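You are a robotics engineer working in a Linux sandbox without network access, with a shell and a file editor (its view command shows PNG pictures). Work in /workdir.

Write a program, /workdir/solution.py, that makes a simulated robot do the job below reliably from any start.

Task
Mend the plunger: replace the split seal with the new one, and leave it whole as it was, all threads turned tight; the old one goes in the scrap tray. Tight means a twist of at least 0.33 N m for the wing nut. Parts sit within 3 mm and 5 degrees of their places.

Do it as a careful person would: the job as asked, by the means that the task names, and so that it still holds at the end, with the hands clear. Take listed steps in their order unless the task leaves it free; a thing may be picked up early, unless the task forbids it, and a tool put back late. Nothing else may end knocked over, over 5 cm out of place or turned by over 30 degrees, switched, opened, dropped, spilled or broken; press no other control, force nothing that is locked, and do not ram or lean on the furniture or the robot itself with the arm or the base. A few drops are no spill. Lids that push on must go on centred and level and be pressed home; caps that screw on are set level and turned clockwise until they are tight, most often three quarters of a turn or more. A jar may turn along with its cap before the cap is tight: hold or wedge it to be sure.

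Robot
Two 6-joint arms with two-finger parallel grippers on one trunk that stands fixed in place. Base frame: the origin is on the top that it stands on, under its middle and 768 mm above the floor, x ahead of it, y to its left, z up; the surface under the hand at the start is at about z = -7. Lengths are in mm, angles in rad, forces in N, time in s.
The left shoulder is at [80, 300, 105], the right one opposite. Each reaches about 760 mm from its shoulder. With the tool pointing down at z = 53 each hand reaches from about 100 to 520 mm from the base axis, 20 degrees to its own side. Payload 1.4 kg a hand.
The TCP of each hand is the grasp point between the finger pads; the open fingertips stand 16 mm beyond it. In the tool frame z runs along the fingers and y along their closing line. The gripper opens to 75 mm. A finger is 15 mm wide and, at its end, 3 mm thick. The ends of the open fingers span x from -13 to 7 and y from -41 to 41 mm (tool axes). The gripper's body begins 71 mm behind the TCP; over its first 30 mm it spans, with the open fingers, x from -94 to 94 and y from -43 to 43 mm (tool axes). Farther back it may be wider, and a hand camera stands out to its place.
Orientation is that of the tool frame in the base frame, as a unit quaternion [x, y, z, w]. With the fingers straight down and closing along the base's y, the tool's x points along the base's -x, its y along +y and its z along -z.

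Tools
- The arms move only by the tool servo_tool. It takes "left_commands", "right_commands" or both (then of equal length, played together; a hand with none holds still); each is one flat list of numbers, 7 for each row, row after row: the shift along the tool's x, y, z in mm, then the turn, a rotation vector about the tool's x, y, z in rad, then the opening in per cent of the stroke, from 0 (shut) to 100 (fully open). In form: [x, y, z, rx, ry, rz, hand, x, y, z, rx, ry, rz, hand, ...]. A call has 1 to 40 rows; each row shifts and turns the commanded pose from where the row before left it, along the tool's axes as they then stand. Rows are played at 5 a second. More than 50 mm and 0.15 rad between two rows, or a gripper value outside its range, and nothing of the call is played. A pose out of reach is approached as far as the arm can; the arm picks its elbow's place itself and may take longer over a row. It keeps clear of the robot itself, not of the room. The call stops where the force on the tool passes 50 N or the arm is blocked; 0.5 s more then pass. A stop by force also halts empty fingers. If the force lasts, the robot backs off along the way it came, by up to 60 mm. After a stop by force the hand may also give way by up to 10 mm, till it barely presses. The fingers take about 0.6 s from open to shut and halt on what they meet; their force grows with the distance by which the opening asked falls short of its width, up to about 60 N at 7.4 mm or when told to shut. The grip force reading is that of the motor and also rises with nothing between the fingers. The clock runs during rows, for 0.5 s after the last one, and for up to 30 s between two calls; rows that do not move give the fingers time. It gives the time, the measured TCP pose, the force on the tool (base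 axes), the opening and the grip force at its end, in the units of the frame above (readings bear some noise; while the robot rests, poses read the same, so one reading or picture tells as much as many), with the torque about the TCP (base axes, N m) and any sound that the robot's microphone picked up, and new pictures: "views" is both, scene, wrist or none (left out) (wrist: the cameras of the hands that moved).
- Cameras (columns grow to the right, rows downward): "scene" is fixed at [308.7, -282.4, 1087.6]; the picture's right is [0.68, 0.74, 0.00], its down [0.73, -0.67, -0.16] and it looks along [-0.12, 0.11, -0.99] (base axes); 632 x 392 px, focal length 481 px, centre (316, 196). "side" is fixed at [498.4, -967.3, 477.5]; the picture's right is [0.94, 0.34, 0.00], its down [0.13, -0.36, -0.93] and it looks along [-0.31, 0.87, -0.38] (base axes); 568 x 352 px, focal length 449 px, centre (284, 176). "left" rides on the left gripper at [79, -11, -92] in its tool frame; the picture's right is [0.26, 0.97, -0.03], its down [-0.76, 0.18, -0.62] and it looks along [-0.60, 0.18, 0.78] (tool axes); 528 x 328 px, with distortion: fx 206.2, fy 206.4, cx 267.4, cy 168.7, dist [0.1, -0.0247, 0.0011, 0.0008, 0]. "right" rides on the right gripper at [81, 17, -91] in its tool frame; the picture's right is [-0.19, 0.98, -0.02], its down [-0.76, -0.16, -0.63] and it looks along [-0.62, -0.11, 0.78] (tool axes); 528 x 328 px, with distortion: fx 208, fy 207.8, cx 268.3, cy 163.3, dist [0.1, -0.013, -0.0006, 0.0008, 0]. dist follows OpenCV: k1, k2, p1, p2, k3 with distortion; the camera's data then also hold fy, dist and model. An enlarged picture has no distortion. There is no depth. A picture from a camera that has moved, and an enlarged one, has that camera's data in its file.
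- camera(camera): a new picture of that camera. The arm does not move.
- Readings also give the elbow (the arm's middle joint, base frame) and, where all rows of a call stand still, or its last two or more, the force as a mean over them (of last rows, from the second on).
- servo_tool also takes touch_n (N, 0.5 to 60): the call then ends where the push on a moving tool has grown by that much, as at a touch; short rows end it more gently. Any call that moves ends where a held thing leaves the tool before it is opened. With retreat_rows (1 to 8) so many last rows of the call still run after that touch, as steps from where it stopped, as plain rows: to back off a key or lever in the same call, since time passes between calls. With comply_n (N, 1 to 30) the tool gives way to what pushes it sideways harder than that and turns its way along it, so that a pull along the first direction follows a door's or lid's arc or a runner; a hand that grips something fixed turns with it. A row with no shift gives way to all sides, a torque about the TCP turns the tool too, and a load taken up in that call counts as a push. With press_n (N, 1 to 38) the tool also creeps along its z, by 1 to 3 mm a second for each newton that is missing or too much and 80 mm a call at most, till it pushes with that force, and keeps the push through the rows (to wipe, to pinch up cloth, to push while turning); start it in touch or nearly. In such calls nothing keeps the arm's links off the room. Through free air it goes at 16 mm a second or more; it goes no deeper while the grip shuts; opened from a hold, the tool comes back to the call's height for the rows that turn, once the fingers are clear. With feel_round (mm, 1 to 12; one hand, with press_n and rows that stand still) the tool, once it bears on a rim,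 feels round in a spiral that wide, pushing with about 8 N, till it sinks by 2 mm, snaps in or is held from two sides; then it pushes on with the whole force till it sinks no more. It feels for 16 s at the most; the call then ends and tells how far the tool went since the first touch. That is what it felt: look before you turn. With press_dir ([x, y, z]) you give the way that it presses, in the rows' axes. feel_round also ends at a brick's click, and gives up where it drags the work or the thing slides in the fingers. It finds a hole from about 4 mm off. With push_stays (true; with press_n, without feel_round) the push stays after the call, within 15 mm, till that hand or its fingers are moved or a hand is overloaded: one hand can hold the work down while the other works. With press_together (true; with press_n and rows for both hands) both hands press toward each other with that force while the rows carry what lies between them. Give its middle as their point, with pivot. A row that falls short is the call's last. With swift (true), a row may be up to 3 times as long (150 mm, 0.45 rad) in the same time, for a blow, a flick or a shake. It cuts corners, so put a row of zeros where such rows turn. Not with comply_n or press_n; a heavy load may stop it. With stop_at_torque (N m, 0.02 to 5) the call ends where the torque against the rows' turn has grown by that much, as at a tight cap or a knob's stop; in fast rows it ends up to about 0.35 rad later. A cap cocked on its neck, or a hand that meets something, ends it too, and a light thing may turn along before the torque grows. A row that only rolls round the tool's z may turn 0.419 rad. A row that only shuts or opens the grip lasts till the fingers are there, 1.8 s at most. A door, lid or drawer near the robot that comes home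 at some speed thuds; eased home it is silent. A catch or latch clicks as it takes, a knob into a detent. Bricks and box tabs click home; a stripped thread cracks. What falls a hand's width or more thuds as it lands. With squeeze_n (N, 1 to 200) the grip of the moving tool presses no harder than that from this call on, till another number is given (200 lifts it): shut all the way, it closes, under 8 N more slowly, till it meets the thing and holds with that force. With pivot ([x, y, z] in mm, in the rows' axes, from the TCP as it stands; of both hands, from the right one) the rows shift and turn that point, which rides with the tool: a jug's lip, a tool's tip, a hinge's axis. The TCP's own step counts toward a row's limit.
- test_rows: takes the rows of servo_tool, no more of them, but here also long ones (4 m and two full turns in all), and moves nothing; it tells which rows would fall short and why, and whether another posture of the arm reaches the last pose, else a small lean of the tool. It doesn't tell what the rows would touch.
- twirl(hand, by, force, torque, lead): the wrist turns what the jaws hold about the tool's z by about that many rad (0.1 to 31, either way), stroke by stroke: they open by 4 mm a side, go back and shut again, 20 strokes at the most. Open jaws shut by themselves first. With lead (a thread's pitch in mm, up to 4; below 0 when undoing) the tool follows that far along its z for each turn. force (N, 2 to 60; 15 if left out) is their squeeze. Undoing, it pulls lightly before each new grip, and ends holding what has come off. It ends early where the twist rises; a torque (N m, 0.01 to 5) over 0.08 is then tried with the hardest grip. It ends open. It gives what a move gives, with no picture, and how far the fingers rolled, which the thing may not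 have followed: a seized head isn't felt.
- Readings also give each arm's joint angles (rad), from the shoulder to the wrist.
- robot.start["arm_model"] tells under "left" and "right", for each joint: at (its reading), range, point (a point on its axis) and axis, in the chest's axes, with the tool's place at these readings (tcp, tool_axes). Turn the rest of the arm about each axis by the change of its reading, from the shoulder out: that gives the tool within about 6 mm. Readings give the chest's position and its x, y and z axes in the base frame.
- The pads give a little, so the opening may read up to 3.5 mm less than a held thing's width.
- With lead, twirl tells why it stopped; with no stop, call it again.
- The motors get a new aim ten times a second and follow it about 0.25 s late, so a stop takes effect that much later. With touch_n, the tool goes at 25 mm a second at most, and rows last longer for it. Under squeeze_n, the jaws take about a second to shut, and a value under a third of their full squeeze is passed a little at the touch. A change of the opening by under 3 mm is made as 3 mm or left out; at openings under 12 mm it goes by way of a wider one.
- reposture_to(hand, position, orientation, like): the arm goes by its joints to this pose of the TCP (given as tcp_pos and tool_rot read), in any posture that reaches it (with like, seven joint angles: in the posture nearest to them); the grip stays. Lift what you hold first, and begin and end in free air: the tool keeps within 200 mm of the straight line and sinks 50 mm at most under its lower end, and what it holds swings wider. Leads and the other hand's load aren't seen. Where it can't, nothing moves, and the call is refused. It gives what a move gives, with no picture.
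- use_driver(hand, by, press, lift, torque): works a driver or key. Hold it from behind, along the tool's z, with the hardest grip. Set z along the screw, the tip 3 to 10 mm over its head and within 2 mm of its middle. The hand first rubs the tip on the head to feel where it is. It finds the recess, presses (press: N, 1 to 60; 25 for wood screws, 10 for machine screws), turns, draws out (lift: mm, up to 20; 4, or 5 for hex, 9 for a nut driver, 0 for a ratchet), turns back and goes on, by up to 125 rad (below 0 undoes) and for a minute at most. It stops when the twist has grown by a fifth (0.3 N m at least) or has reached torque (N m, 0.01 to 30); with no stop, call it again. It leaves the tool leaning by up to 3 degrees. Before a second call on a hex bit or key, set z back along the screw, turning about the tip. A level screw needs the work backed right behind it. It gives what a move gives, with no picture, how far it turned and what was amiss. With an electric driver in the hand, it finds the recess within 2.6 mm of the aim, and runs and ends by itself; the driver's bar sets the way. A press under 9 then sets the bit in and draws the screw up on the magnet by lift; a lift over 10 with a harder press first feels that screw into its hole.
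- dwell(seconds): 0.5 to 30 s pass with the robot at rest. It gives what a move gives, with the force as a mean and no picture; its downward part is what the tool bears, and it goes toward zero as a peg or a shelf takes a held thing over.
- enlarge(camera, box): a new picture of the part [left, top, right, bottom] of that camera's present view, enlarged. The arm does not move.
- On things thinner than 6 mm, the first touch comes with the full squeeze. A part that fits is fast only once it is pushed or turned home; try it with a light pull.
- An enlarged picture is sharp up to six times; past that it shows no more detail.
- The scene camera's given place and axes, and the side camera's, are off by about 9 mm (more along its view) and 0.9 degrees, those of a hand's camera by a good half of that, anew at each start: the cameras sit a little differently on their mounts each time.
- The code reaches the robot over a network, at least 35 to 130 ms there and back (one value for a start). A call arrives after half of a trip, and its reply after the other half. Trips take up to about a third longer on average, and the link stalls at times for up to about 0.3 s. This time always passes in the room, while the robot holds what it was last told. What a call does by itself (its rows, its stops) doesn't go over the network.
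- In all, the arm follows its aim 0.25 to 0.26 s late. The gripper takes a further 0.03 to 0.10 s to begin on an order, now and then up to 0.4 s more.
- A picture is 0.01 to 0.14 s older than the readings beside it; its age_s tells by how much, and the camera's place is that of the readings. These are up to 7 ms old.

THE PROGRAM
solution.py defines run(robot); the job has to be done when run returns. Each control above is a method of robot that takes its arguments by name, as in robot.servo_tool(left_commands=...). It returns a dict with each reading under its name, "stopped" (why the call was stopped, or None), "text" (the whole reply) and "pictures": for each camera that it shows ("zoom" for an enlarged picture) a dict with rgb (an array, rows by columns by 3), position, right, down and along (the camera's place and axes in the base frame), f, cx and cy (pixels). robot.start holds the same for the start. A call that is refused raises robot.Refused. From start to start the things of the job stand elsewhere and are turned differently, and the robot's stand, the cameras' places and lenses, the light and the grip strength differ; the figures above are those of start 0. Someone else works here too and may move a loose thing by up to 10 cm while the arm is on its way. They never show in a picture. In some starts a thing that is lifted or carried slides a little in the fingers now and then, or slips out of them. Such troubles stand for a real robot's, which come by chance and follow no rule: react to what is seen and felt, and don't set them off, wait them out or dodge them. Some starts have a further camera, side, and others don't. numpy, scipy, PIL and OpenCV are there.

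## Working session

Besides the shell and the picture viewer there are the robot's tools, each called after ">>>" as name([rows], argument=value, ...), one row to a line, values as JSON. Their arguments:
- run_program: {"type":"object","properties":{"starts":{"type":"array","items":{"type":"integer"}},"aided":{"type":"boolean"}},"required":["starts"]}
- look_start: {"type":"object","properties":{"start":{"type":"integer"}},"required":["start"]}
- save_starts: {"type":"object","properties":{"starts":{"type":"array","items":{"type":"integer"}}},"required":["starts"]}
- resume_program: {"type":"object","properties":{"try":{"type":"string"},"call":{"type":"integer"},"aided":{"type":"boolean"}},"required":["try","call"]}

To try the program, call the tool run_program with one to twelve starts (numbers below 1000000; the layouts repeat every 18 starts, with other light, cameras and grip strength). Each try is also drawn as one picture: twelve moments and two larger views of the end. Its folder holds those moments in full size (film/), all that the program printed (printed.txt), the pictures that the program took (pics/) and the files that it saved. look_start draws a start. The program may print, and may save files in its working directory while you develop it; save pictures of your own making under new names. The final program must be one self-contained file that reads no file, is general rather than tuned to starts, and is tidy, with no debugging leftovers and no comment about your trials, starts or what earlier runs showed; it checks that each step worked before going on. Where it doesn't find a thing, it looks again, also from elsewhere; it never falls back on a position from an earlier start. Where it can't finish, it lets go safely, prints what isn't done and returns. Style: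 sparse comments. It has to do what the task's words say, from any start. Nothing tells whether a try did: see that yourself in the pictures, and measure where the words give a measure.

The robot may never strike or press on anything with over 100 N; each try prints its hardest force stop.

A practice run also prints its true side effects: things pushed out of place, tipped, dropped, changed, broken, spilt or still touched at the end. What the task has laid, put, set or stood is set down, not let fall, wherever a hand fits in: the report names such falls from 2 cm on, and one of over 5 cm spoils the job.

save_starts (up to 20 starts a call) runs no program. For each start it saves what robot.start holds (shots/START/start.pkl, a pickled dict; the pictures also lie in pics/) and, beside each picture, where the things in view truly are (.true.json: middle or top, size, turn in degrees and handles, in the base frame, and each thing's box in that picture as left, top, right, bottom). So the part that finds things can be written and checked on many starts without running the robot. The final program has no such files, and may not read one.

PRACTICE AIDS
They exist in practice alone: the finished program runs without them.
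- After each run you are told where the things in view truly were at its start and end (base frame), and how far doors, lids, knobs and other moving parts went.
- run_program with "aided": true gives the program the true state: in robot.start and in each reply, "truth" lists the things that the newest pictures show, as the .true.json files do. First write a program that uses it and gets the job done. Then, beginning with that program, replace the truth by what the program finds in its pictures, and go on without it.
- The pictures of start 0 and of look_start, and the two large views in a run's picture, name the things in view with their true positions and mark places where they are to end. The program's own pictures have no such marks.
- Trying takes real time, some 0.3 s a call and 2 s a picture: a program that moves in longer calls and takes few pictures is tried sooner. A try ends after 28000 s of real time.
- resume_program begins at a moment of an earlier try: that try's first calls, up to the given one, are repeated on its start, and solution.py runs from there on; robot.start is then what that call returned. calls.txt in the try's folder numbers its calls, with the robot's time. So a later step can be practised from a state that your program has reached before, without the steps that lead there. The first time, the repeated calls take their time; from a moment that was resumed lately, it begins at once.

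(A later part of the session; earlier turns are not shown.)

```bash
cd /workdir && cat src/d_arm.py src/e_bench.py src/g_moves.py
```

```text
# ---------------------------------------------------------------- the arms

JOINTS = [0, 1, 3, 4, 5, 6]
DOWN = np.diag([-1.0, 1, -1])
# balls (x, y, z, radius) in tool axes that cover a shut finger; the gripper's body and camera; the unrolled wrist
BLADE = [(x, thick / 2, min(z, TIP - thick / 2), thick / 2) for z, back, front, thick in FINGER
         for x in (back + thick / 2, front - thick / 2)] + [(-42, 5, -27, 7), (-70, 8, -48, 10), (-92, 8, -52, 8)]
HAND = [(x, y, -86, 17) for x in (-80, -44, -8) for y in (-30, 30)] + [
    (84, 13, -97, 21), (84, -13, -97, 21), (35, 0, -112, 18), (-44, 0, -130, 42)]
WRIST = np.array([(-44, 0, -180, 38), (-112, 0, -183, 44), (-50, 0, -240, 50)])


def hand_balls(width, load=()):
    blades = [(x, side * (y + width / 2), z, r) for x, y, z, r in BLADE for side in (1, -1)]
    return np.array(blades + HAND + [(*p, 0) for p in load])


def lowest(T, width):
    """The least heights of the fingertips and of the rest of the hand at a tool pose."""
    balls = hand_balls(width)
    heights = apply(T, balls[:, :3])[:, 2] - balls[:, 3]
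    return heights[balls[:, 2] > 0].min(), heights[balls[:, 2] < -20].min()


class Chain:
    """The kinematics of one arm, for one posture or many."""

    def __init__(self, start, side):
        model, chest = start["arm_model"][side], np.array(start["chest position"])
        self.signs = np.array([model["axis"][0][2] if k in (0, 5, 6) else 1 for k in JOINTS])
        self.at = np.array(model["at"])[JOINTS] * self.signs
        self.limits = np.sort(np.array(model["range"])[JOINTS].T * self.signs, axis=0)
        self.points = np.array(model["point"])[JOINTS] + chest
        self.axes = unit(np.array(model["axis"])[JOINTS]) * self.signs[:, None]
        self.home = pose(model["tcp"] + chest, Rotation.from_matrix(np.array(model["tool_axes"]).T).as_matrix())
        self.foot = self.points[0] * [1, 1, 0]
        self.crosses = np.cross(np.eye(3), self.axes[:, None])

    def links(self, q):
        """How each link has moved from the model's posture."""
        angles = (q - self.at)[..., None, None]
        R = np.eye(3) + np.sin(angles) * self.crosses + (1 - np.cos(angles)) * (self.crosses @ self.crosses)
        moves = pose(self.points - (R @ self.points[..., None])[..., 0], R)
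        for k in range(1, 6):
            moves[..., k, :, :] = moves[..., k - 1, :, :] @ moves[..., k, :, :]
        return moves

    def tool(self, q):
        return self.links(q)[..., 5, :, :] @ self.home

    def bearing(self, p):
        return np.arctan2(p[..., 1] - self.foot[1], p[..., 0] - self.foot[0])

    def solve(self, T):
        """Joint angles for a tool pose, regardless of their limits; NaN where it is out of reach."""
        pitch_axis, side_axis, roll_axis = self.axes[3:]
        wrist = self.points[5] + roll_axis * ((self.points[4] - self.points[5]) @ roll_axis)
        corners = (np.vstack([self.points[1:4], wrist]) - self.foot) @ (np.cross(pitch_axis, Z) + 1j * Z)
        upper, fore, hand = np.diff(corners)
        motion = T @ inv(self.home)
        there = motion[..., :3, :3] @ wrist + motion[..., :3, 3]
        slew = self.bearing(there) - self.bearing(self.foot + np.cross(pitch_axis, Z))
        before = np.array([side_axis, pitch_axis, np.cross(side_axis, pitch_axis)])
        after = np.array([side_axis, np.cross(roll_axis, side_axis), roll_axis]).T
        R = before @ rot(-slew[..., None] * Z) @ motion[..., :3, :3] @ after
        pitch, roll = np.arctan2(R[..., 0, 2], R[..., 2, 2]), np.arctan2(R[..., 1, 0], R[..., 1, 1])
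        side = np.arcsin(pitch_axis @ roll_axis) - np.arcsin(np.clip(R[..., 1, 2], -1, 1))
        span = (np.linalg.norm((there - self.foot)[..., :2], axis=-1) + 1j * there[..., 2]
                - hand * np.exp(-1j * pitch) - corners[0])
        cosine = (abs(span) ** 2 - abs(upper) ** 2 - abs(fore) ** 2) / (2 * abs(upper * fore))
        elbow = np.arccos(np.where(abs(cosine) < 1, cosine, np.nan)) - np.angle(upper / fore)
        shoulder = np.angle((upper + fore * np.exp(-1j * np.nan_to_num(elbow))) / span)
        q = self.at + np.stack([slew, shoulder, elbow, pitch - shoulder - elbow, side, roll], -1)
        q[..., 5] = wrap(q[..., 5])
        return q


class Arm:
    """One arm, moved in true poses: its joints truly stand at their readings plus the offsets."""

    def __init__(self, robot, side):
        self.robot, self.side, self.chain = robot, side, Chain(robot.start, side)
        self.foot, self.offsets = self.chain.foot, np.zeros(6)
        self.take(robot.start)
        self.aim, self.opening = self.read, self.width
        self.mount = inv(self.read) @ camera_pose(robot.start["pictures"][side])

    def take(self, reply):
        def get(name):
            return np.array(reply[f"{self.side}_{name}"], float)
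        self.reply = reply
        self.read = pose(get("tcp_pos"), Rotation.from_quat(get("tool_rot")).as_matrix())
        self.q = self.chain.solve(self.read)
        if np.isnan(self.q).any():
            self.q = get("joint angles")[JOINTS] * self.chain.signs
        self.width, self.force, self.torque = float(get("width")), get("wrist_force"), get("torque")

    def true(self, q):
        return self.chain.tool(q + self.offsets)

    @property
    def T(self):
        return self.true(self.q)

    @property
    def goal(self):
        q = self.chain.solve(self.aim)
        return self.T if np.isnan(q).any() else self.true(q)

    def joints(self, T):
        return self.chain.solve(np.asarray(T)) - self.offsets

    def reaches(self, T):
        q, (low, high) = self.joints(T), self.chain.limits
        return ((q > low + [0.03, 0.03, 0.45, 0.03, 0.03, 0.03]) & (q < high - 0.03)).all(-1)

    def radius(self, p):
        return norm((p - self.foot)[:2])

    def upright(self, p, roll=0.0):
        """The tool pointing down with its tips at p, rolled from the line that leads away from the arm's foot."""
        return pose(p + TIP * Z, rot(Z * (self.chain.bearing(p) + roll)) @ DOWN)

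    def roll(self, T):
        return wrap(heading(levelled(T @ pose(R=DOWN))) - self.chain.bearing(T[:3, 3]))

    def eased(self, T):
        """T, leaning outwards about the fingertips as little as the arm needs."""
        tips = apply(T, TIP * Z)
        axis = unit(np.cross(tips - self.foot, Z))
        leaning = about(tips, np.arange(85)[:, None] * DEG * axis) @ T
        return leaning[self.reaches(leaning).argmax()]

    def balls(self, q, width, load=()):
        """Centres and radii of balls that cover the arm and the points that it carries, for each posture."""
        local, q = hand_balls(width, load), np.atleast_2d(q)
        hand = [balls[:, :3] @ T[:, :3, :3].swapaxes(1, 2) + T[:, None, :3, 3]
                for balls, T in ((local, self.true(q)), (WRIST, self.true(q * [1, 1, 1, 1, 1, 0])))]
        moves = self.chain.links(q + self.offsets)
        joints = (moves[..., :3, :3] @ self.chain.points[..., None])[..., 0] + moves[..., :3, 3]
        limbs = [np.linspace(joints[:, k], joints[:, k + 1], 5, endpoint=False, axis=1) for k in (1, 2)]
        return np.concatenate(hand + limbs, 1), np.r_[local[:, 3], WRIST[:, 3], np.full(5, 40), np.full(5, 50)]

    def rows(self, aims):
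        """Rows for poses as the arm reads them, and the poses that the rounded rows lead to."""
        rows, ends = [], [self.aim]
        for aim in aims:
            step = inv(ends[-1]) @ aim
            shift, turn = step[:3, 3].round(1), rotvec(step).round(3)
            rows.append([*shift, *turn, np.clip(self.opening / STROKE * 100, 0, 100)])
            ends.append(ends[-1] @ pose(shift, rot(turn)))
        return {f"{self.side}_commands": np.ravel(rows).tolist()}, ends[-1]

    def hindrance(self, postures):
        """The robot's own objection to these postures, if it has one."""
        aims = self.chain.tool(np.clip(postures, *self.chain.limits + [[0.02], [-0.02]]))
        text = self.robot.test_rows(**self.rows(aims[::-1][::len(aims) // 40 + 1][::-1])[0])["text"]
        return text if "short" in text else None

    def send(self, aims, **options):
        """Play poses as the arm reads them. Returns why the arm did not get through, if it did not."""
        aims = [T for A, B in zip([self.aim, *aims], aims) for T in between(A, B, 45, 0.145)]
        for k in range(0, len(aims), 40):
            commands, end = self.rows(aims[k:k + 40])
            self.take(self.robot.servo_tool(**commands, **options))
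            self.aim = end
            trace(self, len(aims), options)  # DEBUG
            short = "out of reach" in self.reply["text"] and norm(gap(self.aim, self.read)[:3]) > 3
            if self.reply["stopped"] or short:
                self.aim = self.read
                return self.reply["stopped"] or "out of reach"
        return None

    def follow(self, poses, **options):
        postures, (low, high) = self.joints(poses), self.chain.limits
        if not ((postures > low - 0.2) & (postures < high + 0.2)).all():
            raise Trouble("the arm cannot reach")
        return self.send(self.chain.tool(np.clip(postures, low + 0.01, high - 0.01)), **options)

    def move(self, T, step=10.0, turn=0.12, **options):
        return self.follow([self.eased(way) for way in between(self.goal, T, step, turn)], **options)

    def resync(self, share=1.0):
        """In free air, count what sag and friction leave of the way as a lasting offset of the commands."""
        self.aim = nudge(self.aim, share * gap(self.aim, self.read) * [1, 1, 1, 0.5, 0.5, 0.5])

    def settle(self, T, within=0.7):
        T = self.eased(T)
        self.move(T)
        taken = np.zeros(3)
        for _ in range(6):
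            miss = gap(self.T, T)[:3]
            taken += miss
            if norm(miss * [1, 1, 0.7]) < within or norm(taken) > 9:
                break
            self.resync(0.8)
            self.move(T)
        return gap(self.T, T)[:3]

    def jaws(self, opening, **options):
        self.opening = opening
        self.send([self.aim] * 2, **options)


# ---------------------------------------------------------------- what is known about the bench

POST, HELD, LYING, LOST = "on the post", "in the hand", "lying loose", "lost"


class Solid:
    """A convex obstacle, padded by so many millimetres."""

    def __init__(self, name, corners, pad=0.0):
        self.name, self.corners, self.pad = name, corners, pad
        self.planes = np.unique(ConvexHull(corners).equations.round(4), axis=0)

    def distance(self, P):
        return (P @ self.planes[:, :3].T + self.planes[:, 3]).max(-1) - self.pad


class Part:
    """A loose part. T is its pose on the plunger, in the tool or on the bench, as its place says.

    Its foot sits at seat on the plunger. The fingertips take it at grip above its foot, where it is that wide;
    if it lies tipped over, they take it where it is widest."""

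    def __init__(self, name, shape, hull, seat, grip, width, widest):
        self.name, self.shape, self.hull, self.widest = name, shape, hull, widest
        self.seat, self.grip, self.width, self.height = seat, grip, width, hull[:, 2].max()
        self.place, self.T = LOST, None

    def put(self, place, T):
        self.place, self.T = place, T


class Bench:
    def __init__(self, robot):
        self.arms = [Arm(robot, side) for side in ("right", "left")]
        self.arm = None
        self.W = self.tray = self.leaflet = None
        self.size, self.tray_size, self.level = np.ones(3), None, -4.0
        self.tall_things = []
        wings = [(WING + y * Y) * [x, 1, 1] for x in (-1, 1) for y in (-2.45, 2.45)]
        self.nut = Part("wing nut", NUT, np.vstack([rings((10.2, 0), (10.2, 11)), *wings]), 97, 1.8, 20.4, 13)
        self.follower = Part("follower", FOLLOWER, rings((22.9, 0), (22.9, 4), (15, 25.3)), 71.7, 14.5, 30, 2)
        self.old, self.new = (Part(name, SEAL, rings((26.6, 0), (27.8, 16.1)), 68, 3.5, 55.6, 10)
                              for name in ("split seal", "new seal"))
        self.parts = [self.old, self.new, self.follower, self.nut]

    def at(self, place):
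        return [part for part in self.parts if part.place == place]

    def seat(self, part):
        return pose(part.seat * self.size * Z)

    def pose(self, part):
        return (self.W if part.place == POST else self.arm.T if part.place == HELD else np.eye(4)) @ part.T

    def body(self, part, T):
        return Body(part.shape, T, self.size)

    def hull(self, part, T):
        return apply(T, part.hull * self.size)

    def middle(self, part, T):
        return apply(T, part.height / 2 * self.size * Z)

    def floor(self, part, T):
        return self.hull(part, T)[:, 2].min()

    def resting(self, part, place, R):
        """The pose of a part that is turned by R and rests on the level of a place, with its middle over it."""
        T = pose(R=R[:3, :3])
        return nudge(T, place - [*self.middle(part, T)[:2], self.floor(part, T)])

    def plunger(self, W, parts, taller=1.0):
        size = self.size * [1, 1, taller]
        return [Body(STAND, W, size)] + [Body(p.shape, W @ nudge(p.T, (taller - 1) * p.T[2, 3] * Z), size) for p in parts]

    def crown(self):
        """The height of the stud or of what sits highest on it."""
        return max([STUD_TOP * self.size[2]] + [self.hull(part, part.T)[:, 2].max() + 3 for part in self.at(POST)])

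    def solids(self, hollow=False):
        """Everything that stands on the bench, the arms' moving links aside; a hollow tray is just its walls."""
        solids = [Solid("mast", rings((52, 0), (45, 75))),
                  Solid("mast", np.vstack([rings((28, 0)), rings((28, 600)) - 130 * X]))]
        for arm in self.arms:
            solids += [Solid("foot", arm.foot + block(76, 204, -10, 22) - 20 * np.sign(arm.foot) * Y),
                       Solid("foot", arm.foot + rings((48, 0), (55, 150)))]
        if self.W is not None:
            crown = (23 if self.crown() > (STUD_TOP + 1) * self.size[2] else 16, self.crown() / self.size[2])
            for corners in (block(138, 84, 0, 16), block(66, 56, 0, 30), rings((29, 0), (29, 85), crown)):
                solids.append(Solid("plunger", apply(self.W, corners * self.size)))
        if self.tray is not None:
            length, width = self.tray_size
            walls = [wall for side in (-0.5, 0.5) for wall in (block(4, width, 0, 28) + side * (length - 4) * X,
                                                               block(length, 4, 0, 28) + side * (width - 4) * Y)]
            solids += [Solid("tray", apply(self.tray, corners)) for corners in (walls if hollow else [np.vstack(walls)])]
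        if self.leaflet is not None:
            solids.append(Solid("leaflet", self.leaflet, 10))
        solids += [Solid("tall thing", corners, 20) for corners in self.tall_things]
        return solids + [Solid(part.name, self.hull(part, part.T)) for part in self.at(LYING)]


# ---------------------------------------------------------------- getting about

HIGH = 165.0  # fingertips this far above the bench pass over all low things


class Planner:
    def __init__(self, bench):
        self.bench = bench

    def gauge(self, arm, skip=()):
        """A function that tells for each posture how badly it crowds the things around."""
        bench = self.bench
        solids = [solid for solid in bench.solids(hollow=True) if solid.name not in skip]
        load = [p for part in bench.at(HELD) if arm is bench.arm for p in bench.hull(part, part.T)]
        other = bench.arms[bench.arms[0] is arm]
        (others,), other_radii = other.balls(other.q, other.width)

        def crowding(postures):
            centres, radii = arm.balls(postures, max(arm.opening, arm.width), load)
            centres, radii = np.delete(centres, np.s_[-10:-5], 1), np.delete(radii, np.s_[-10:-5])
            gaps = [solid.distance(centres) for solid in solids] + [centres[..., 2] - bench.level + 4]
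            gaps.append((np.linalg.norm(centres[:, :, None] - others[::2], axis=3) - other_radii[::2] - 25).min(2))
            gaps = (np.array(gaps) - radii).min(2)
            return sum(weight * np.maximum(margin - gaps, 0) ** 2 for margin, weight in ((45, 0.06), (18, 1), (4, 30))).sum(0)

        return crowding

    def choose(self, arm, options, rises=(0,), skip=(), worst=np.inf):
        """The best of some (pose, cost) that the arm can take, also raised by each of rises."""
        crowding, ranked = self.gauge(arm, skip), []
        for T, cost in options:
            poses = [arm.eased(nudge(T, rise * Z)) for rise in rises]
            if arm.reaches(poses).all():
                lean = np.mean([norm(gap(T, eased)[3:]) for eased in poses]) / DEG
                ranked.append((cost + 25 * lean + crowding(arm.joints(poses)).max(), T, poses))
        for cost, T, poses in sorted(ranked, key=lambda entry: entry[0])[:20]:
            beyond = arm.eased(nudge(poses[0], 7 * unit((arm.foot - T[:3, 3]) * [1, 1, 0]) - 6 * Z))
            route = self.route(arm, poses[-1], HIGH, 260)
            if cost < worst and route is not None and not arm.hindrance([*route[::len(route) // 30 + 1], *arm.joints([*poses[::-1], beyond])]):
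                say('choose', T[:3, 3], round(arm.roll(T) / DEG), round(cost), len(ranked))  # DEBUG
                return T
        raise Trouble("the place is out of the arm's reach")

    def route(self, arm, T, height, radius):
        """Postures that rise to a height, draw in to a radius, swing round and come down to T."""
        legs = []
        for end in (arm.goal, T):
            tips = apply(end, TIP * Z)
            top = nudge(end, max(self.bench.level + height - tips[2], 0) * Z)
            leg = [arm.eased(way) for way in (end, *between(end, top, 25, 1))]
            if arm.radius(tips) > radius:
                inner = arm.foot + (apply(top, TIP * Z) - arm.foot) * [radius / arm.radius(tips), radius / arm.radius(tips), 1]
                leg.append(arm.eased(arm.upright(inner, np.clip(arm.roll(end), -1.7, 1.7))))
            legs.append(leg)
        corners = arm.joints(legs[0] + legs[1][::-1])
        if np.isnan(corners).any():
            return None
        steps = np.maximum(np.linalg.norm(np.diff(arm.true(corners)[:, :3, 3], axis=0), axis=1) / 22,
                           np.abs(np.diff(corners, axis=0)).max(1) / 0.1)
        return np.vstack([np.linspace(a, b, int(n) + 2)[1:] for a, b, n in zip(corners, corners[1:], steps) if n > 0.01]
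                         + [corners[-1:]])

    def travel(self, arm, T, skip=(), least=0.0):
        """Take the arm to T by the clearest of a few routes."""
        T, crowding, ranked = arm.eased(T), self.gauge(arm, skip), []
        for height, radius in itertools.product({max(h, least) for h in (0, 50, 75, 105, 135, 155, 180, 220)},
                                                (1000, 330, 260, 190)):
            route = self.route(arm, T, height, radius)
            if route is not None:
                ranked.append((crowding(route).sum() + 6 * len(route), route))
        for cost, route in sorted(ranked, key=lambda entry: entry[0]):
            if not arm.hindrance(route):
                say('travel', T[:3, 3], round(cost), len(route))  # DEBUG
                stop = arm.follow(arm.true(route))
                if stop:
                    raise Trouble(f"the arm was stopped on its way ({stop})")
                arm.resync(0.6)
                return
        raise Trouble("there is no way for the arm")

    def stand_aside(self, arm, places, eye, margin):
        """Move an arm from over these places, as seen from an eye, unless it is clear of them. True if it moved."""
        rays = unit(eye[:3, 3] - places)

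        def cover(T):
            (centres,), radii = arm.balls(arm.joints(arm.eased(T)), arm.width)
            gaps = (np.linalg.norm(np.cross(centres[:, None] - places, rays), axis=2) - radii[:, None]).min(0)
            return np.clip(margin - gaps, 0, margin).mean() / margin

        now = cover(arm.T)
        poses = [arm.upright(arm.foot + [r * np.cos(a), r * np.sin(a), self.bench.level + HIGH])
                 for r in (200, 290) for a in np.arange(-90, 91, 10) * DEG]
        if now < 0.01 or min(map(cover, poses)) > 0.7 * now:
            return False
        options = [(T, 3000 * cover(T) / now + norm(gap(arm.T, T)[:3])) for T in poses]
        self.travel(arm, self.choose(arm, options), least=HIGH)
        return True
```

```bash
cd /workdir && cat src/f_scene.py
```

```text
# ---------------------------------------------------------------- the scene camera

# the shades of the leaflet's print from its top down, 0 for ink to 9 for paper
PRINT = np.pad([list(map(int, row)) for row in """
867776677777788999 898888799986799977 898699898888898988 984399996699995899 810136986699985899 985227975469975489
899988999899778788 899997996699888888 999899994499201006 998699841379203206 985579841116322237 998788888678888877
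""".split()], 1, constant_values=2)


def zoom(robot, camera, eye, points=None, pad=0.0, screens=()):
    """An enlarged picture of these points with pad millimetres around them, or of the whole view."""
    lens = robot.start["pictures"][camera]
    size = np.array(np.shape(lens["rgb"])[1::-1])
    low, high = 0 * size, size
    if points is not None:
        local = apply(inv(eye), points)
        depth = np.maximum(local[:, 2:], 20)
        pixels, room = local[:, :2] / depth * lens["f"] + [lens["cx"], lens["cy"]], pad * lens["f"] / depth
        low, high = np.clip((pixels - room).min(0), 0, size - 50), np.clip((pixels + room).max(0), 50, size)
    reply = robot.enlarge(camera=camera, box=[int(v) for v in (*low, *high)])
    return View(reply["pictures"]["zoom"], eye, screens)


def blur(image, sigma):
    return cv2.GaussianBlur(image.astype(np.float32), (0, 0), max(sigma, 0.3))


def disc(radius):
    return cv2.getStructuringElement(cv2.MORPH_ELLIPSE, (2 * max(int(round(radius)), 1) + 1,) * 2)


def peaks(image, least, apart):
    """The pixels of an image's local maxima, highest first."""
    v, u = np.nonzero((image > least) & (image == cv2.dilate(image, disc(apart))))
    return np.c_[u, v][np.argsort(-image[v, u])]


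def find_leaflet(view, level):
    """The corners of the leaning leaflet and its stand, or None."""
    grain = view.grain(view.on_level(view.centre, level + 120))
    rows, columns = (np.ravel(k).astype(np.float32) for k in np.indices(PRINT.shape))
    across, up, shades = (columns - 9.5) / 18, (12.5 - rows) / 12, np.ravel(PRINT).astype(np.float32)
    usual, spread = np.array([415, 0.41, 255]), np.array([35, 0.025, 22])

    def sheets(crowd):
        x, y, yaw, width, run, height = crowd.T
        c, s = width * np.cos(yaw), width * np.sin(yaw)
        return np.c_[x, y, level + 0 * x], np.c_[c, s, 0 * x], np.c_[-s * run, c * run, height]

    def likeness(crowd, image):
        foot, side, rise = sheets(crowd)
        axes = np.stack([foot - view.eye[:3, 3], side, rise], 1) @ view.eye[:3, :3]
        u, v, w = (axes[..., k].astype(np.float32) @ np.array([1 + 0 * up, across, up]) for k in range(3))
        found = cv2.remap(image, *((view.f * c / w + middle).astype(np.float32) for c, middle in zip((u, v), view.centre)),
                          cv2.INTER_NEAREST, borderValue=0)
        seen = (found != 0).astype(np.float32)
        n = seen.sum(1) + 1e-3
        mean, shade = found.sum(1) / n, seen @ shades / n
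        spreads = ((found ** 2).sum(1) / n - mean ** 2 + 0.005) * (seen @ shades ** 2 / n - shade ** 2 + 0.5)
        return ((found @ shades / n - mean * shade) / np.sqrt(spreads) * (n / len(shades)) ** 0.3
                - 0.004 * (((crowd[:, 3:] - usual) / spread) ** 2).sum(1))

    dice = np.random.default_rng(0)
    feet = view.on_level(dice.uniform(0, view.size, (80000, 2)), level)
    crowd = np.c_[feet[:, :2], dice.uniform(-np.pi, np.pi, len(feet)), dice.normal(usual, spread / 2, (len(feet), 3))]
    for sigma, rounds in ((14, 2), (8, 14)):
        image = np.where(view.hidden, np.float32(0), blur(view.tones[..., 0], sigma / grain))
        crowd, score = evolve(lambda tried: np.concatenate([likeness(part, image) for part in np.array_split(tried, 20)]),
                              crowd, rounds)
        best = crowd[:1]
        crowd = np.repeat(crowd[:50], 200, 0) + dice.normal(0, [12, 12, 0.07, *spread / 2], (10000, 6))
    foot, side, rise = (v[0] for v in sheets(best))
    say('leaflet', score, best[0])  # DEBUG
    if score < 0.45:
        return None
    nearer = rise + 25 * unit(view.eye[:3, 3] - foot - rise)
    return np.array([foot + a * side + b for a in (-0.5, 0.5) for b in (0, nearer, rise * [1.15, 1.15, 0])])


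def find_tray(view, p, sizes):
    """The pose and size of the red oblong near p, or None."""
    redness = view.tones[..., 1] - np.percentile(view.tones[..., 1], 25)
    evidence, cell = np.clip((redness - 0.17) / 0.05, view.hidden - 1.0, 1), 3
    grid = np.dstack([*np.mgrid[-64:64, -64:64] + 0.5, np.zeros((128, 128))]) * cell
    found = []
    for yaw in np.arange(0, 180, 3) * DEG:
        T = pose(p) @ spin(yaw)
        total = cv2.integral(np.minimum(*(view.sample(evidence, apply(T, grid + z * Z)) for z in (5, 23))))
        for size in sizes:
            m, n = np.rint(np.divide(size, cell)).astype(int)
            sums = total[m:, n:] - total[m:, :-n] - total[:-m, n:] + total[:-m, :-n]
            corner = np.argwhere(sums > sums.max() - 5).mean(0)
            found.append((sums.max(), T @ pose([*(corner + [m / 2, n / 2] - 64) * cell, 0]), size))
    score, T, size = max(found, key=lambda entry: entry[0])
    say('tray', T[:3, 3], heading(T) / DEG, size, score * cell ** 2 / np.prod(size))  # DEBUG
    shot('tray', view, clouds=[apply(T, block(*size, 0, 25))])  # DEBUG
    return (T, size) if score * cell ** 2 > 0.5 * np.prod(size) else None


def tilts(*angles):
    """Rotations that tilt by these many degrees to all sides."""
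    return [rot(turn) for a in np.array(angles) * DEG
            for turn in rings((a, 0), count=max(int(17 * np.sin(a) ** 0.7), 1))]


class Eye:
    """What both cameras can do with their bench_view(points, pad), in which the robot is masked."""

    def match(self, view, part, poses, reach, spread, yaws=range(0, 180, 7), tries=3):
        """The pose of a part within reach of one of these poses, and the share of its edges met."""
        bench = self.bench
        poses = [T @ spin(a * DEG) for T in poses for a in (yaws if part is bench.nut else [0])]
        found, slack = [(poses[0], 0.0)], max(1.5, 22 * spread[3])
        for _, k, shift in sweep(view, [[bench.body(part, T)] for T in poses], reach, slack)[:tries]:
            rough = nudge(poses[k], shift)
            x, met = locate([view], lambda x: [bench.body(part, nudge(rough, x))], spread, (slack, 0.8))
            found.append((nudge(rough, x), met))
            if met > 0.8 and (tries <= 3 or met > 0.92):
                break
        return max(found, key=lambda entry: entry[1])

    def recognise(self, part, T):
        """Like match, for a part that lies near T, on any of its sides."""
        bench = self.bench
        view = self.bench_view([bench.middle(part, T)], 55)
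        view.screens += bench.plunger(bench.W, bench.at(POST))
        sway = 0.015 if slope(T) < 3 * DEG else 0.06
        place = np.r_[bench.middle(part, T)[:2], bench.floor(part, T)]
        best, met = self.match(view, part, [T], 35, [2, 2, 3, sway, sway, 0.08])
        first = met  # DEBUG
        if met < 0.9:
            poses = [bench.resting(part, place, R) for R in tilts(0, 22, 45, 67, 88, 111, 133, 157, 180)]
            other, other_met = self.match(view, part, poses, 35, [3, 3, 4, 0.12, 0.12, 0.12], range(0, 180, 23), 8)
            if other_met > met + 0.04:
                best, met = other, other_met
        if any(norm((bench.middle(part, best) - bench.middle(known, known.T))[:2]) < 15
               for known in bench.at(LYING) if known is not part):
            met = 0.0
        say('recognise', type(self).__name__, part.name, bench.middle(part, best), f'tilt {slope(best) / DEG:.0f} {first:.2f} {met:.2f}', true_of(self.robot, part))  # DEBUG
        shot('sight', view, [bench.body(part, best)])  # DEBUG
        keep('recognise', view=view, part=bench.parts.index(part), T=T, size=bench.size, W=bench.W, truth=dict(self.robot.truth))  # DEBUG
        return best, met, view

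    def marks(self, near, reach):
        """Places about near where something that is not known stands out from the bench, likeliest first."""
        bench, cell = self.bench, 2.5
        view = self.bench_view(near + rings((reach, 0)))
        steps = np.arange(-reach - 60, reach + 60, cell)
        grid = near + np.dstack([*np.meshgrid(steps, steps), np.full((len(steps),) * 2, 8)])
        known = view.hidden | view.covered([s.corners for s in bench.solids() if s.name not in ("leaflet", "tall thing")])
        clear = cv2.erode(view.sample(~known, grid), disc(2)) > 0.99
        tones = view.sample(view.tones - np.median(view.tones, axis=(0, 1)), grid)
        tones = np.clip(128 + 100 * tones, 0, 255).astype(np.uint8)
        contrast = np.minimum(np.linalg.norm(cv2.absdiff(tones, cv2.medianBlur(tones, 35)), axis=2) / 100, 0.3)
        weight = blur(contrast * clear, 8 / cell) / (1 + np.linalg.norm(grid - near, axis=2) / 250)
        _LOG.append(1); cv2.imwrite(f'v{len(_LOG):03d}_{_CALLS[0]}_marks.jpg', np.hstack([view.sample(view.rgb, grid)[..., ::-1], np.dstack([weight * 1500, weight * 1500, ~clear * 90])]))  # DEBUG
        return [grid[v, u] - 8 * Z for u, v in peaks(weight, 0.035, 25 / cell)]

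    def search(self, part, near, reach):
        """Look for a part about a place on the bench. True if it was found."""
        bench = self.bench
        ledges = [bench.tray[:3, 3] + 3 * Z, *apply(bench.W, np.array([(-45, 0, 10), (45, 0, 10), (0, -45, 0), (0, 45, 0)]) * bench.size)]
        ledges = sorted((p for p in ledges if norm(p - near) < reach), key=lambda p: norm(p - near))
        marks, found = self.marks(near, reach), (None, 0.68)
        for place in marks[:2] + ledges + marks[2:5]:
            found = max(found, self.recognise(part, pose(place)), key=lambda entry: entry[1])
            if found[1] > 0.84:
                break
        if found[0] is not None:
            part.put(LYING, found[0])
        return found[0] is not None


class Scene(Eye):
    """Finds things from above. The whole view keeps, for each pixel, the last tones that no arm hid."""

    def __init__(self, robot, bench):
        self.robot, self.bench = robot, bench
        self.eye, self.whole = camera_pose(robot.start["pictures"]["scene"]), None
        self.refresh()

    def bench_view(self, points=None, pad=0.0):
        view = zoom(self.robot, "scene", self.eye, points, pad)
        mask = np.zeros(view.hidden.shape, np.uint8)
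        for arm in self.bench.arms:
            (centres,), radii = arm.balls(arm.q, arm.width)
            for pixel, radius in zip(view.project(centres), (radii + 15) / np.maximum(view.grain(centres), 0.1)):
                cv2.circle(mask, [int(v) for v in pixel], int(radius), 1, -1)
        view.hidden = mask > 0
        return view

    def refresh(self):
        view, bench = self.bench_view(), self.bench
        self.middle = view.on_level(view.centre, bench.level)
        self.grain = view.grain(self.middle)
        table = (np.linalg.norm(view.ground(bench.level) - self.middle, axis=2) < 280) & ~view.hidden
        view.tones -= np.median(view.tones[table], axis=0)
        self.latest = view.hidden.copy()
        if self.whole:
            kept = view.hidden & ~self.whole.hidden
            view.tones[kept] = self.whole.tones[kept]
            view.hidden &= ~kept
        self.whole = view
        leaflet = find_leaflet(view, bench.level)
        bench.leaflet = bench.leaflet if leaflet is None else leaflet
        green = (view.tones[..., 1] < -0.15) & (np.abs(view.tones[..., 2]) < -view.tones[..., 1])
        bench.tall_things = self.columns(green, 290)
        shot('scene', view, clouds=[s.corners for s in bench.solids()])  # DEBUG

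    def columns(self, mask, height):
        """The corners of the upright things, at most that high, that show as the blobs of a mask."""
        ground = self.whole.ground(self.bench.level)
        feet = mask & np.all([self.whole.sample(~mask & ~self.whole.hidden, ground + z * Z) < 0.5 for z in (60, 120)], axis=0)
        contours, _ = cv2.findContours(feet.astype(np.uint8), cv2.RETR_EXTERNAL, cv2.CHAIN_APPROX_SIMPLE)
        circles = [cv2.minEnclosingCircle(c) for c in contours if 20 < cv2.contourArea(c) ** 0.5 * self.grain < 150]
        return [self.whole.on_level(middle, self.bench.level) + rings((r * self.grain, 0), (r * self.grain, height))
                for middle, r in circles]

    def spots(self, image, least, apart, known):
        """Where an image of the whole view peaks within the arms' reach, off the known solids."""
        covered = self.whole.covered([s.corners for s in self.bench.solids() if s.name in known])
        image = np.where(cv2.dilate(covered.astype(np.uint8), disc(8 / self.grain)) > 0, 0, image).astype(np.float32)
        places = self.whole.on_level(peaks(blur(image, 10 / self.grain), least, apart / self.grain), self.bench.level + 15)
        return [p - 15 * Z for p in places if min(arm.radius(p) for arm in self.bench.arms) < 700
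                and norm(p - self.middle) < 600]

    def warmth(self):
        return cv2.morphologyEx(self.whole.tones[..., 1:].sum(2), cv2.MORPH_TOPHAT, disc(80 / self.grain))

    def find_tray(self):
        bench = self.bench
        sizes = list(itertools.product(range(105, 160, 3), range(87, 135, 3)))
        for p in self.spots(cv2.erode(self.whole.tones[..., 1], disc(20 / self.grain)), 0.17, 90, ["leaflet"])[:3]:
            found = find_tray(self.bench_view([p], 150), p, sizes)
            if found:
                bench.tray, bench.tray_size = found
                return True
        return False

    def find_plunger(self):
        bench = self.bench
        stack = [bench.old, bench.follower]
        for part in stack:
            part.put(POST, bench.seat(part))
        spots = self.spots(np.minimum(self.warmth(), 0.25), 0.1, 60, ["leaflet", "tray"])
        for p in sorted(spots[:8], key=lambda spot: norm(spot - self.middle))[:5]:
            view = self.bench_view([p], 150)
            choices = [(pose(p) @ spin(a), s) for a in np.arange(0, 180, 7.5) * DEG for s in (0.82, 0.9, 0.98, 1.07)]
            for _, k, shift in sweep(view, [[Body(STAND, T, (s, s, 1))] for T, s in choices], 90, 5)[:1]:
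                rough, s = nudge(choices[k][0], shift), choices[k][1]

                def build(x):
                    T, size = nudge(rough, x[:2]) @ spin(x[2]), np.array([s + x[3], s + x[3], 1.03 + x[4]])
                    return [Body(STAND, T, size)] + [Body(b.shape, T @ pose(b.seat * size * Z), size) for b in stack]

                x, met = locate([view], build, [4, 4, 0.06, 0.04, 0.08], (4, 2), 1.1)
                say('plunger', nudge(rough, x[:2])[:3, 3], s + x[3], 1.03 + x[4], _, met)  # DEBUG
                shot('plunger', view, build(x))  # DEBUG
                if met > 0.62 and not view.hidden[tuple(view.project(rough[:3, 3]).astype(int).clip(0, view.size - 1)[::-1])]:
                    bench.W, bench.size = nudge(rough, x[:2]) @ spin(x[2]), np.array([s + x[3], s + x[3], 1.03 + x[4]])
                    for part in (*stack, bench.nut):
                        part.put(POST, bench.seat(part))
                    return True
        return False

    def find_new_seal(self):
        bench = self.bench
        for p in self.spots(self.warmth(), 0.15, 40, ["leaflet", "tray", "plunger"])[:3]:
            view = self.bench_view([p], 90)
            for _, _, shift in sweep(view, [[bench.body(bench.new, pose(p))]], 30, 3)[:1]:

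                def build(x):
                    return [Body(SEAL, nudge(pose(p + shift), x[:2]), bench.size * (1 + x[2]))]

                x, met = locate([view], build, [3, 3, 0.02], (2,), 1.2)
                say('new seal', p + shift, x, met)  # DEBUG
                shot('seal', view, build(x))  # DEBUG
                if met > 0.55:
                    bench.new.put(LYING, nudge(pose(p + shift), x[:2]))
                    return True
        return False

    def room(self, places):
        """How far the bench was seen bare around each of these places."""
        tones = cv2.medianBlur(self.whole.tones, 5)
        rough = cv2.morphologyEx(tones[..., 0], cv2.MORPH_GRADIENT, disc(2)) > 0.13
        tinted = cv2.erode(np.linalg.norm(tones[..., 1:], axis=2), disc(9 / self.grain)) > 0.055
        bare = np.pad(~(rough | tinted | self.whole.hidden)[1:-1, 1:-1], 1).astype(np.uint8)
        u, v = self.whole.project(places).astype(int).clip(0, self.whole.size - 1).T
        cv2.imwrite('bare.png', bare * 255)  # DEBUG
        return cv2.distanceTransform(bare, cv2.DIST_L2, 5)[v, u] * self.grain

    def align(self, motion):
        """Carry the camera, and what it alone has shown, along with a correction of the plunger's pose."""
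        bench = self.bench
        self.eye = self.whole.eye = motion @ self.eye
        bench.tall_things = [apply(motion, corners) for corners in bench.tall_things]
        if bench.leaflet is not None:
            bench.leaflet = apply(motion, bench.leaflet)
        if bench.tray is not None:
            bench.tray = motion @ bench.tray
        for part in bench.at(LYING):
            part.T = motion @ part.T
```

```bash
cd /workdir && cat src/h_eyes.py
```

```text
# ---------------------------------------------------------------- the working hand's camera

SURE = 0.6  # the share of its edges by which a part counts as seen


class HandCamera(Eye):
    """Measures things close up, and learns from the plunger how the arm and this camera truly stand."""

    def __init__(self, robot, bench):
        self.robot, self.bench, self.arm = robot, bench, bench.arm
        self.rough, self.mount, self.mount_met = bench.W, self.arm.mount, 0.0
        self.given_mount, self.looks, self.proportions = self.arm.mount, [], []

    def view(self, points=None, pad=0.0):
        arm = self.arm
        return zoom(self.robot, arm.side, arm.T @ arm.mount, points, pad, fingers(arm.T, arm.width))

    def bench_view(self, points=None, pad=0.0):
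        arm, bench, view = self.arm, self.bench, self.view(points, pad)
        blades = [[(x, side * (arm.width / 2 + y), z) for z, back, front, thick in [*FINGER, (-60, -100, 7, 24)]
                   for x in (back, front + 1) for y in (-1, thick + 1)] for side in (1, -1)]
        view.hidden = view.covered([apply(arm.T, blade) for blade in blades]
                                   + [bench.hull(part, bench.pose(part)) for part in bench.at(HELD)])
        return view

    def learn_mount(self):
        """Find how the camera sits on the gripper from the fingers' outlines."""
        arm = self.arm
        view = self.view(apply(arm.T, block(1, arm.width + 10, -25, TIP)), 12)
        view.eye, view.screens = self.given_mount, []

        def build(x):
            return fingers(view.eye @ inv(nudge(view.eye, x)), arm.width)

        x, met = locate([view], build, [3.5, 3.5, 3.5, 0.005, 0.005, 0.005], (4, 2, 1), 0.35)
        say('fingers', six(x), met)  # DEBUG
        shot('fingers', view, build(x))  # DEBUG
        if met > max(self.mount_met, 0.5):
            arm.mount = self.mount = nudge(view.eye, x)
            self.mount_met = met

    def plunger_points(self):
        bench = self.bench
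        points = apply(bench.W, np.vstack([OBLONG * [60, 36, 8], OBLONG * [16, 16, 122]]) * bench.size)
        return np.vstack([points] + [bench.hull(part, bench.pose(part)) for part in bench.at(HELD)])

    def shifted(self, W, x):
        top = pose(90 * self.bench.size * Z)
        return nudge(W @ top, x) @ inv(top)

    def study(self):
        """Look at the whole plunger to learn from it. True if it was made out."""
        bench, first = self.bench, not self.looks
        if self.mount_met < 0.85:
            self.learn_mount()
        W, stack = bench.W, [bench.old, bench.follower]
        views = [self.view(self.plunger_points(), 45 if first else 16)]
        if first:
            poses = [nudge(W, dz * Z) @ spin(a * DEG) for a in (-10, -5, 0, 5, 10) for dz in (-14, 0, 14)]
            for _, k, shift in sweep(views[0], [bench.plunger(T, []) for T in poses], 60, 5)[:1]:
                W = nudge(poses[k], shift)
        else:
            views.append(self.view(apply(W, block(40, 40, 72, 115) * bench.size), 8))

        def build(x):
            return bench.plunger(self.shifted(W, x[:6]), stack, 1 + x[6])

        spread = [6, 6, 6, 0.035, 0.035, 0.05, 0.07] if first else [4, 4, 3, 0.02, 0.02, 0.02, 0.02]
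        x, met = locate(views, build, spread, within=0.8 if first else 0.5)
        say('study', six(gap(bench.W, self.shifted(W, x[:6]))), bench.size[2] * (1 + x[6]), met)  # DEBUG
        shot('study', views[0], build(x))  # DEBUG
        if met < 0.62:
            return False
        seen = inv(self.shifted(W, x[:6])) @ views[0].eye
        self.looks.append((self.arm.q, seen[:3, :3], seen[:3, 3] / bench.size[0], 2.0 if first else 1.0))
        self.proportions.append(bench.size[2] / bench.size[0] * (1 + x[6]))
        self.learn()
        return True

    def learn(self):
        """Fit the joints' offsets, the camera's mount and the plunger's place and size to all looks so far."""
        bench, arm = self.bench, self.arm
        loose = 0.4 if self.mount_met else 3.5
        spread = np.r_[np.array([1.2, 0.8, 1, 1.4, 1.4, 2.7]) * DEG, [loose] * 3, [0.003] * 3, 20, 20, 6, 0.05, 0.05]

        def unpack(y):
            y = y * spread
            return y[:6], nudge(np.eye(4), y[6:12]) @ self.mount, nudge(self.rough, y[12:15]) @ spin(y[15]), 1 + y[16]

        def misses(y):
            offsets, mount, W, larger = unpack(y)
            return np.concatenate([gap(arm.chain.tool(q + offsets), W @ pose(p * bench.size[0] * larger, R) @ inv(mount))
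                                   / [0.6, 0.6, 0.6, 0.003, 0.003, 0.004] / doubt for q, R, p, doubt in self.looks] + [y])

        solution = least_squares(misses, np.zeros(len(spread)))
        arm.offsets, arm.mount, bench.W, larger = unpack(solution.x)
        bench.size = bench.size[0] * larger * np.array([1, 1, np.median(self.proportions[1:] or self.proportions)])
        bench.level = bench.W[2, 3]
        for part in bench.at(POST):
            part.T = bench.seat(part)
        say('learnt', arm.offsets / DEG, bench.W[:3, 3], bench.size, solution.cost)  # DEBUG

    def inspect(self, part):
        """Measure how a part sits on the plunger, or in the hand over it.

        Returns the plunger's pose as seen from here, and whether the part was made out."""
        bench, held = self.bench, part.place == HELD
        view = self.view(self.plunger_points(), 8)
        below = [other for other in bench.at(POST) if other is not part]
        view.screens += [bench.body(other, bench.pose(other)) for other in {part, *bench.at(HELD)}]
        x, met = locate([view], lambda x: bench.plunger(self.shifted(bench.W, x), below), [2, 2, 2, 0.01, 0.01, 0.01], (3, 1.5))
        W = self.shifted(bench.W, x)
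        view.screens[2:] = bench.plunger(W, below)
        keep('inspect', view=view, part=bench.parts.index(part), parts=[(p.place, p.T) for p in bench.parts], size=bench.size, W=W, T=self.arm.T, truth=dict(self.robot.truth))  # DEBUG
        if met < 0.55:
            shot('BADplunger', view, view.screens[2:])  # DEBUG
            raise Trouble("the plunger is not where it was")
        T, part_met = self.in_hand(view, part) if held else self.on_post(view, part, W)
        shot('inspect', view, view.screens[2:] + [bench.body(part, T)])  # DEBUG
        say('inspect', part.name, part.place, six(x[:6]), f'{met:.2f} {part_met:.2f}', 'off seat', six(gap(W @ bench.seat(part), T)), f'tilt {slope(T) / DEG:.0f}', true_of(self.robot, part))  # DEBUG
        if part_met > SURE:
            part.T = inv(self.arm.T if held else W) @ T
        return W, part_met > SURE

    def on_post(self, view, part, W):
        """A part's pose on the post, square on its axis unless a cocked one suits clearly better."""
        bench = self.bench
        poses = [W @ pose(z * bench.size * Z) for z in np.arange(part.seat, STUD_TOP + 2, 2)]
        turns = 0.15 if part is bench.nut else 0.001
        cocked, cocked_met = self.match(view, part, poses, 0.8, [0.6, 0.6, 1.5, 0.04, 0.04, turns])
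        if cocked_met < 0.75:
            poses = [T @ pose(R=R) for T in poses[::-2] for R in tilts(0, 14, 28)]
            other = self.match(view, part, poses, 4, [1.5, 1.5, 2, 0.08, 0.08, turns], range(0, 180, 15), 5)
            cocked, cocked_met = other if other[1] > max(cocked_met, SURE) + 0.06 else (cocked, cocked_met)
        local = inv(W) @ cocked

        def place(x):
            return W @ pose((local[2, 3] + x[0]) * Z) @ spin(heading(local) + x[1])

        x, met = locate([view], lambda x: [bench.body(part, place(x))], [2, turns], (1.5, 0.8), 0.6)
        return place(x) if met > min(cocked_met - 0.1, 0.65) else cocked, max(met, cocked_met)

    def in_hand(self, view, part):
        T = self.bench.pose(part)
        spread = [1.2, 1.2, 1.5, 0.03, 0.03, 0.08]
        found = self.match(view, part, [T], 4, spread, range(-28, 29, 7))
        if found[1] < 0.72:
            pads, axis = apply(self.arm.T, PAD), self.arm.T[:3, 1]
            poses = [nudge(about(pads, a * DEG * axis) @ T, dz * Z) for a in range(-90, 91, 10) for dz in (0, -5)]
            found = max(found, self.match(view, part, poses, 12, np.multiply(spread, 2), range(-28, 29, 14)), key=lambda e: e[1])
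        return found

    def check_grip(self, part):
        """Measure how a part sits in the hand. True if it was made out."""
        view = self.view(self.bench.hull(part, self.bench.pose(part)), 10)
        T, met = self.in_hand(view, part)
        say('held', part.name, six(gap(self.bench.pose(part), T)), f'tilt {slope(pose(R=DOWN) @ inv(self.arm.T) @ T) / DEG:.0f} {met:.2f}', true_of(self.robot, part))  # DEBUG
        shot('held', view, [self.bench.body(part, T)])  # DEBUG
        keep('held', view=view, part=self.bench.parts.index(part), inhand=part.T, size=self.bench.size, T=self.arm.T, truth=dict(self.robot.truth))  # DEBUG
        if met > SURE:
            part.T = inv(self.arm.T) @ T
        return met > SURE

    def seal_clings(self):
        """Whether the split seal hangs under the follower in the hand."""
        bench = self.bench
        T = bench.pose(bench.follower) @ inv(bench.seat(bench.follower)) @ bench.seat(bench.old)
        view = self.view(bench.hull(bench.old, T), 10)
        view.screens.append(bench.body(bench.follower, bench.pose(bench.follower)))
        poses = [T] + [nudge(T, -3 * Z) @ pose(R=R) for R in tilts(7)]
        T, met = self.match(view, bench.old, poses, 1, [0.7, 0.7, 1.2, 0.04, 0.04, 0.001])
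        say('clings', f'{met:.2f}', true_of(self.robot, bench.old), true_of(self.robot, bench.follower))  # DEBUG
        shot('clings', view, [bench.body(bench.old, T)])  # DEBUG
        if met > 0.65:
            bench.old.put(HELD, inv(self.arm.T) @ T)
        return met > 0.65

    def sight(self, part):
        """Measure a part that lies about where it is thought to. Returns the view."""
        bench = self.bench
        T, met, view = self.recognise(part, part.T)
        part.place, seen = LOST, part
        if met > SURE:
            if part.shape is SEAL:
                wall = apply(T, rings((26, 8), (18, 2), count=16) * bench.size)
                seen = bench.new if np.median(view.sample(view.tones[..., 1:].sum(2), wall[None])) > 0.38 else bench.old
            if seen.place in (LOST, LYING):
                seen.put(LYING, T)
        if part.place == LOST:
            raise Trouble(f"the {part.name} is not where it should lie")
        return view

    def sight_tray(self):
        """Measure where the tray stands. True if it was made out."""
        bench, view = self.bench, self.bench_view()
        view.hidden |= view.covered([solid.corners for solid in bench.solids() if solid.name in ("plunger", bench.old.name)])
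        found = find_tray(view, bench.tray[:3, 3], [bench.tray_size])
        if found:
            bench.tray = found[0]
        return bool(found)
```

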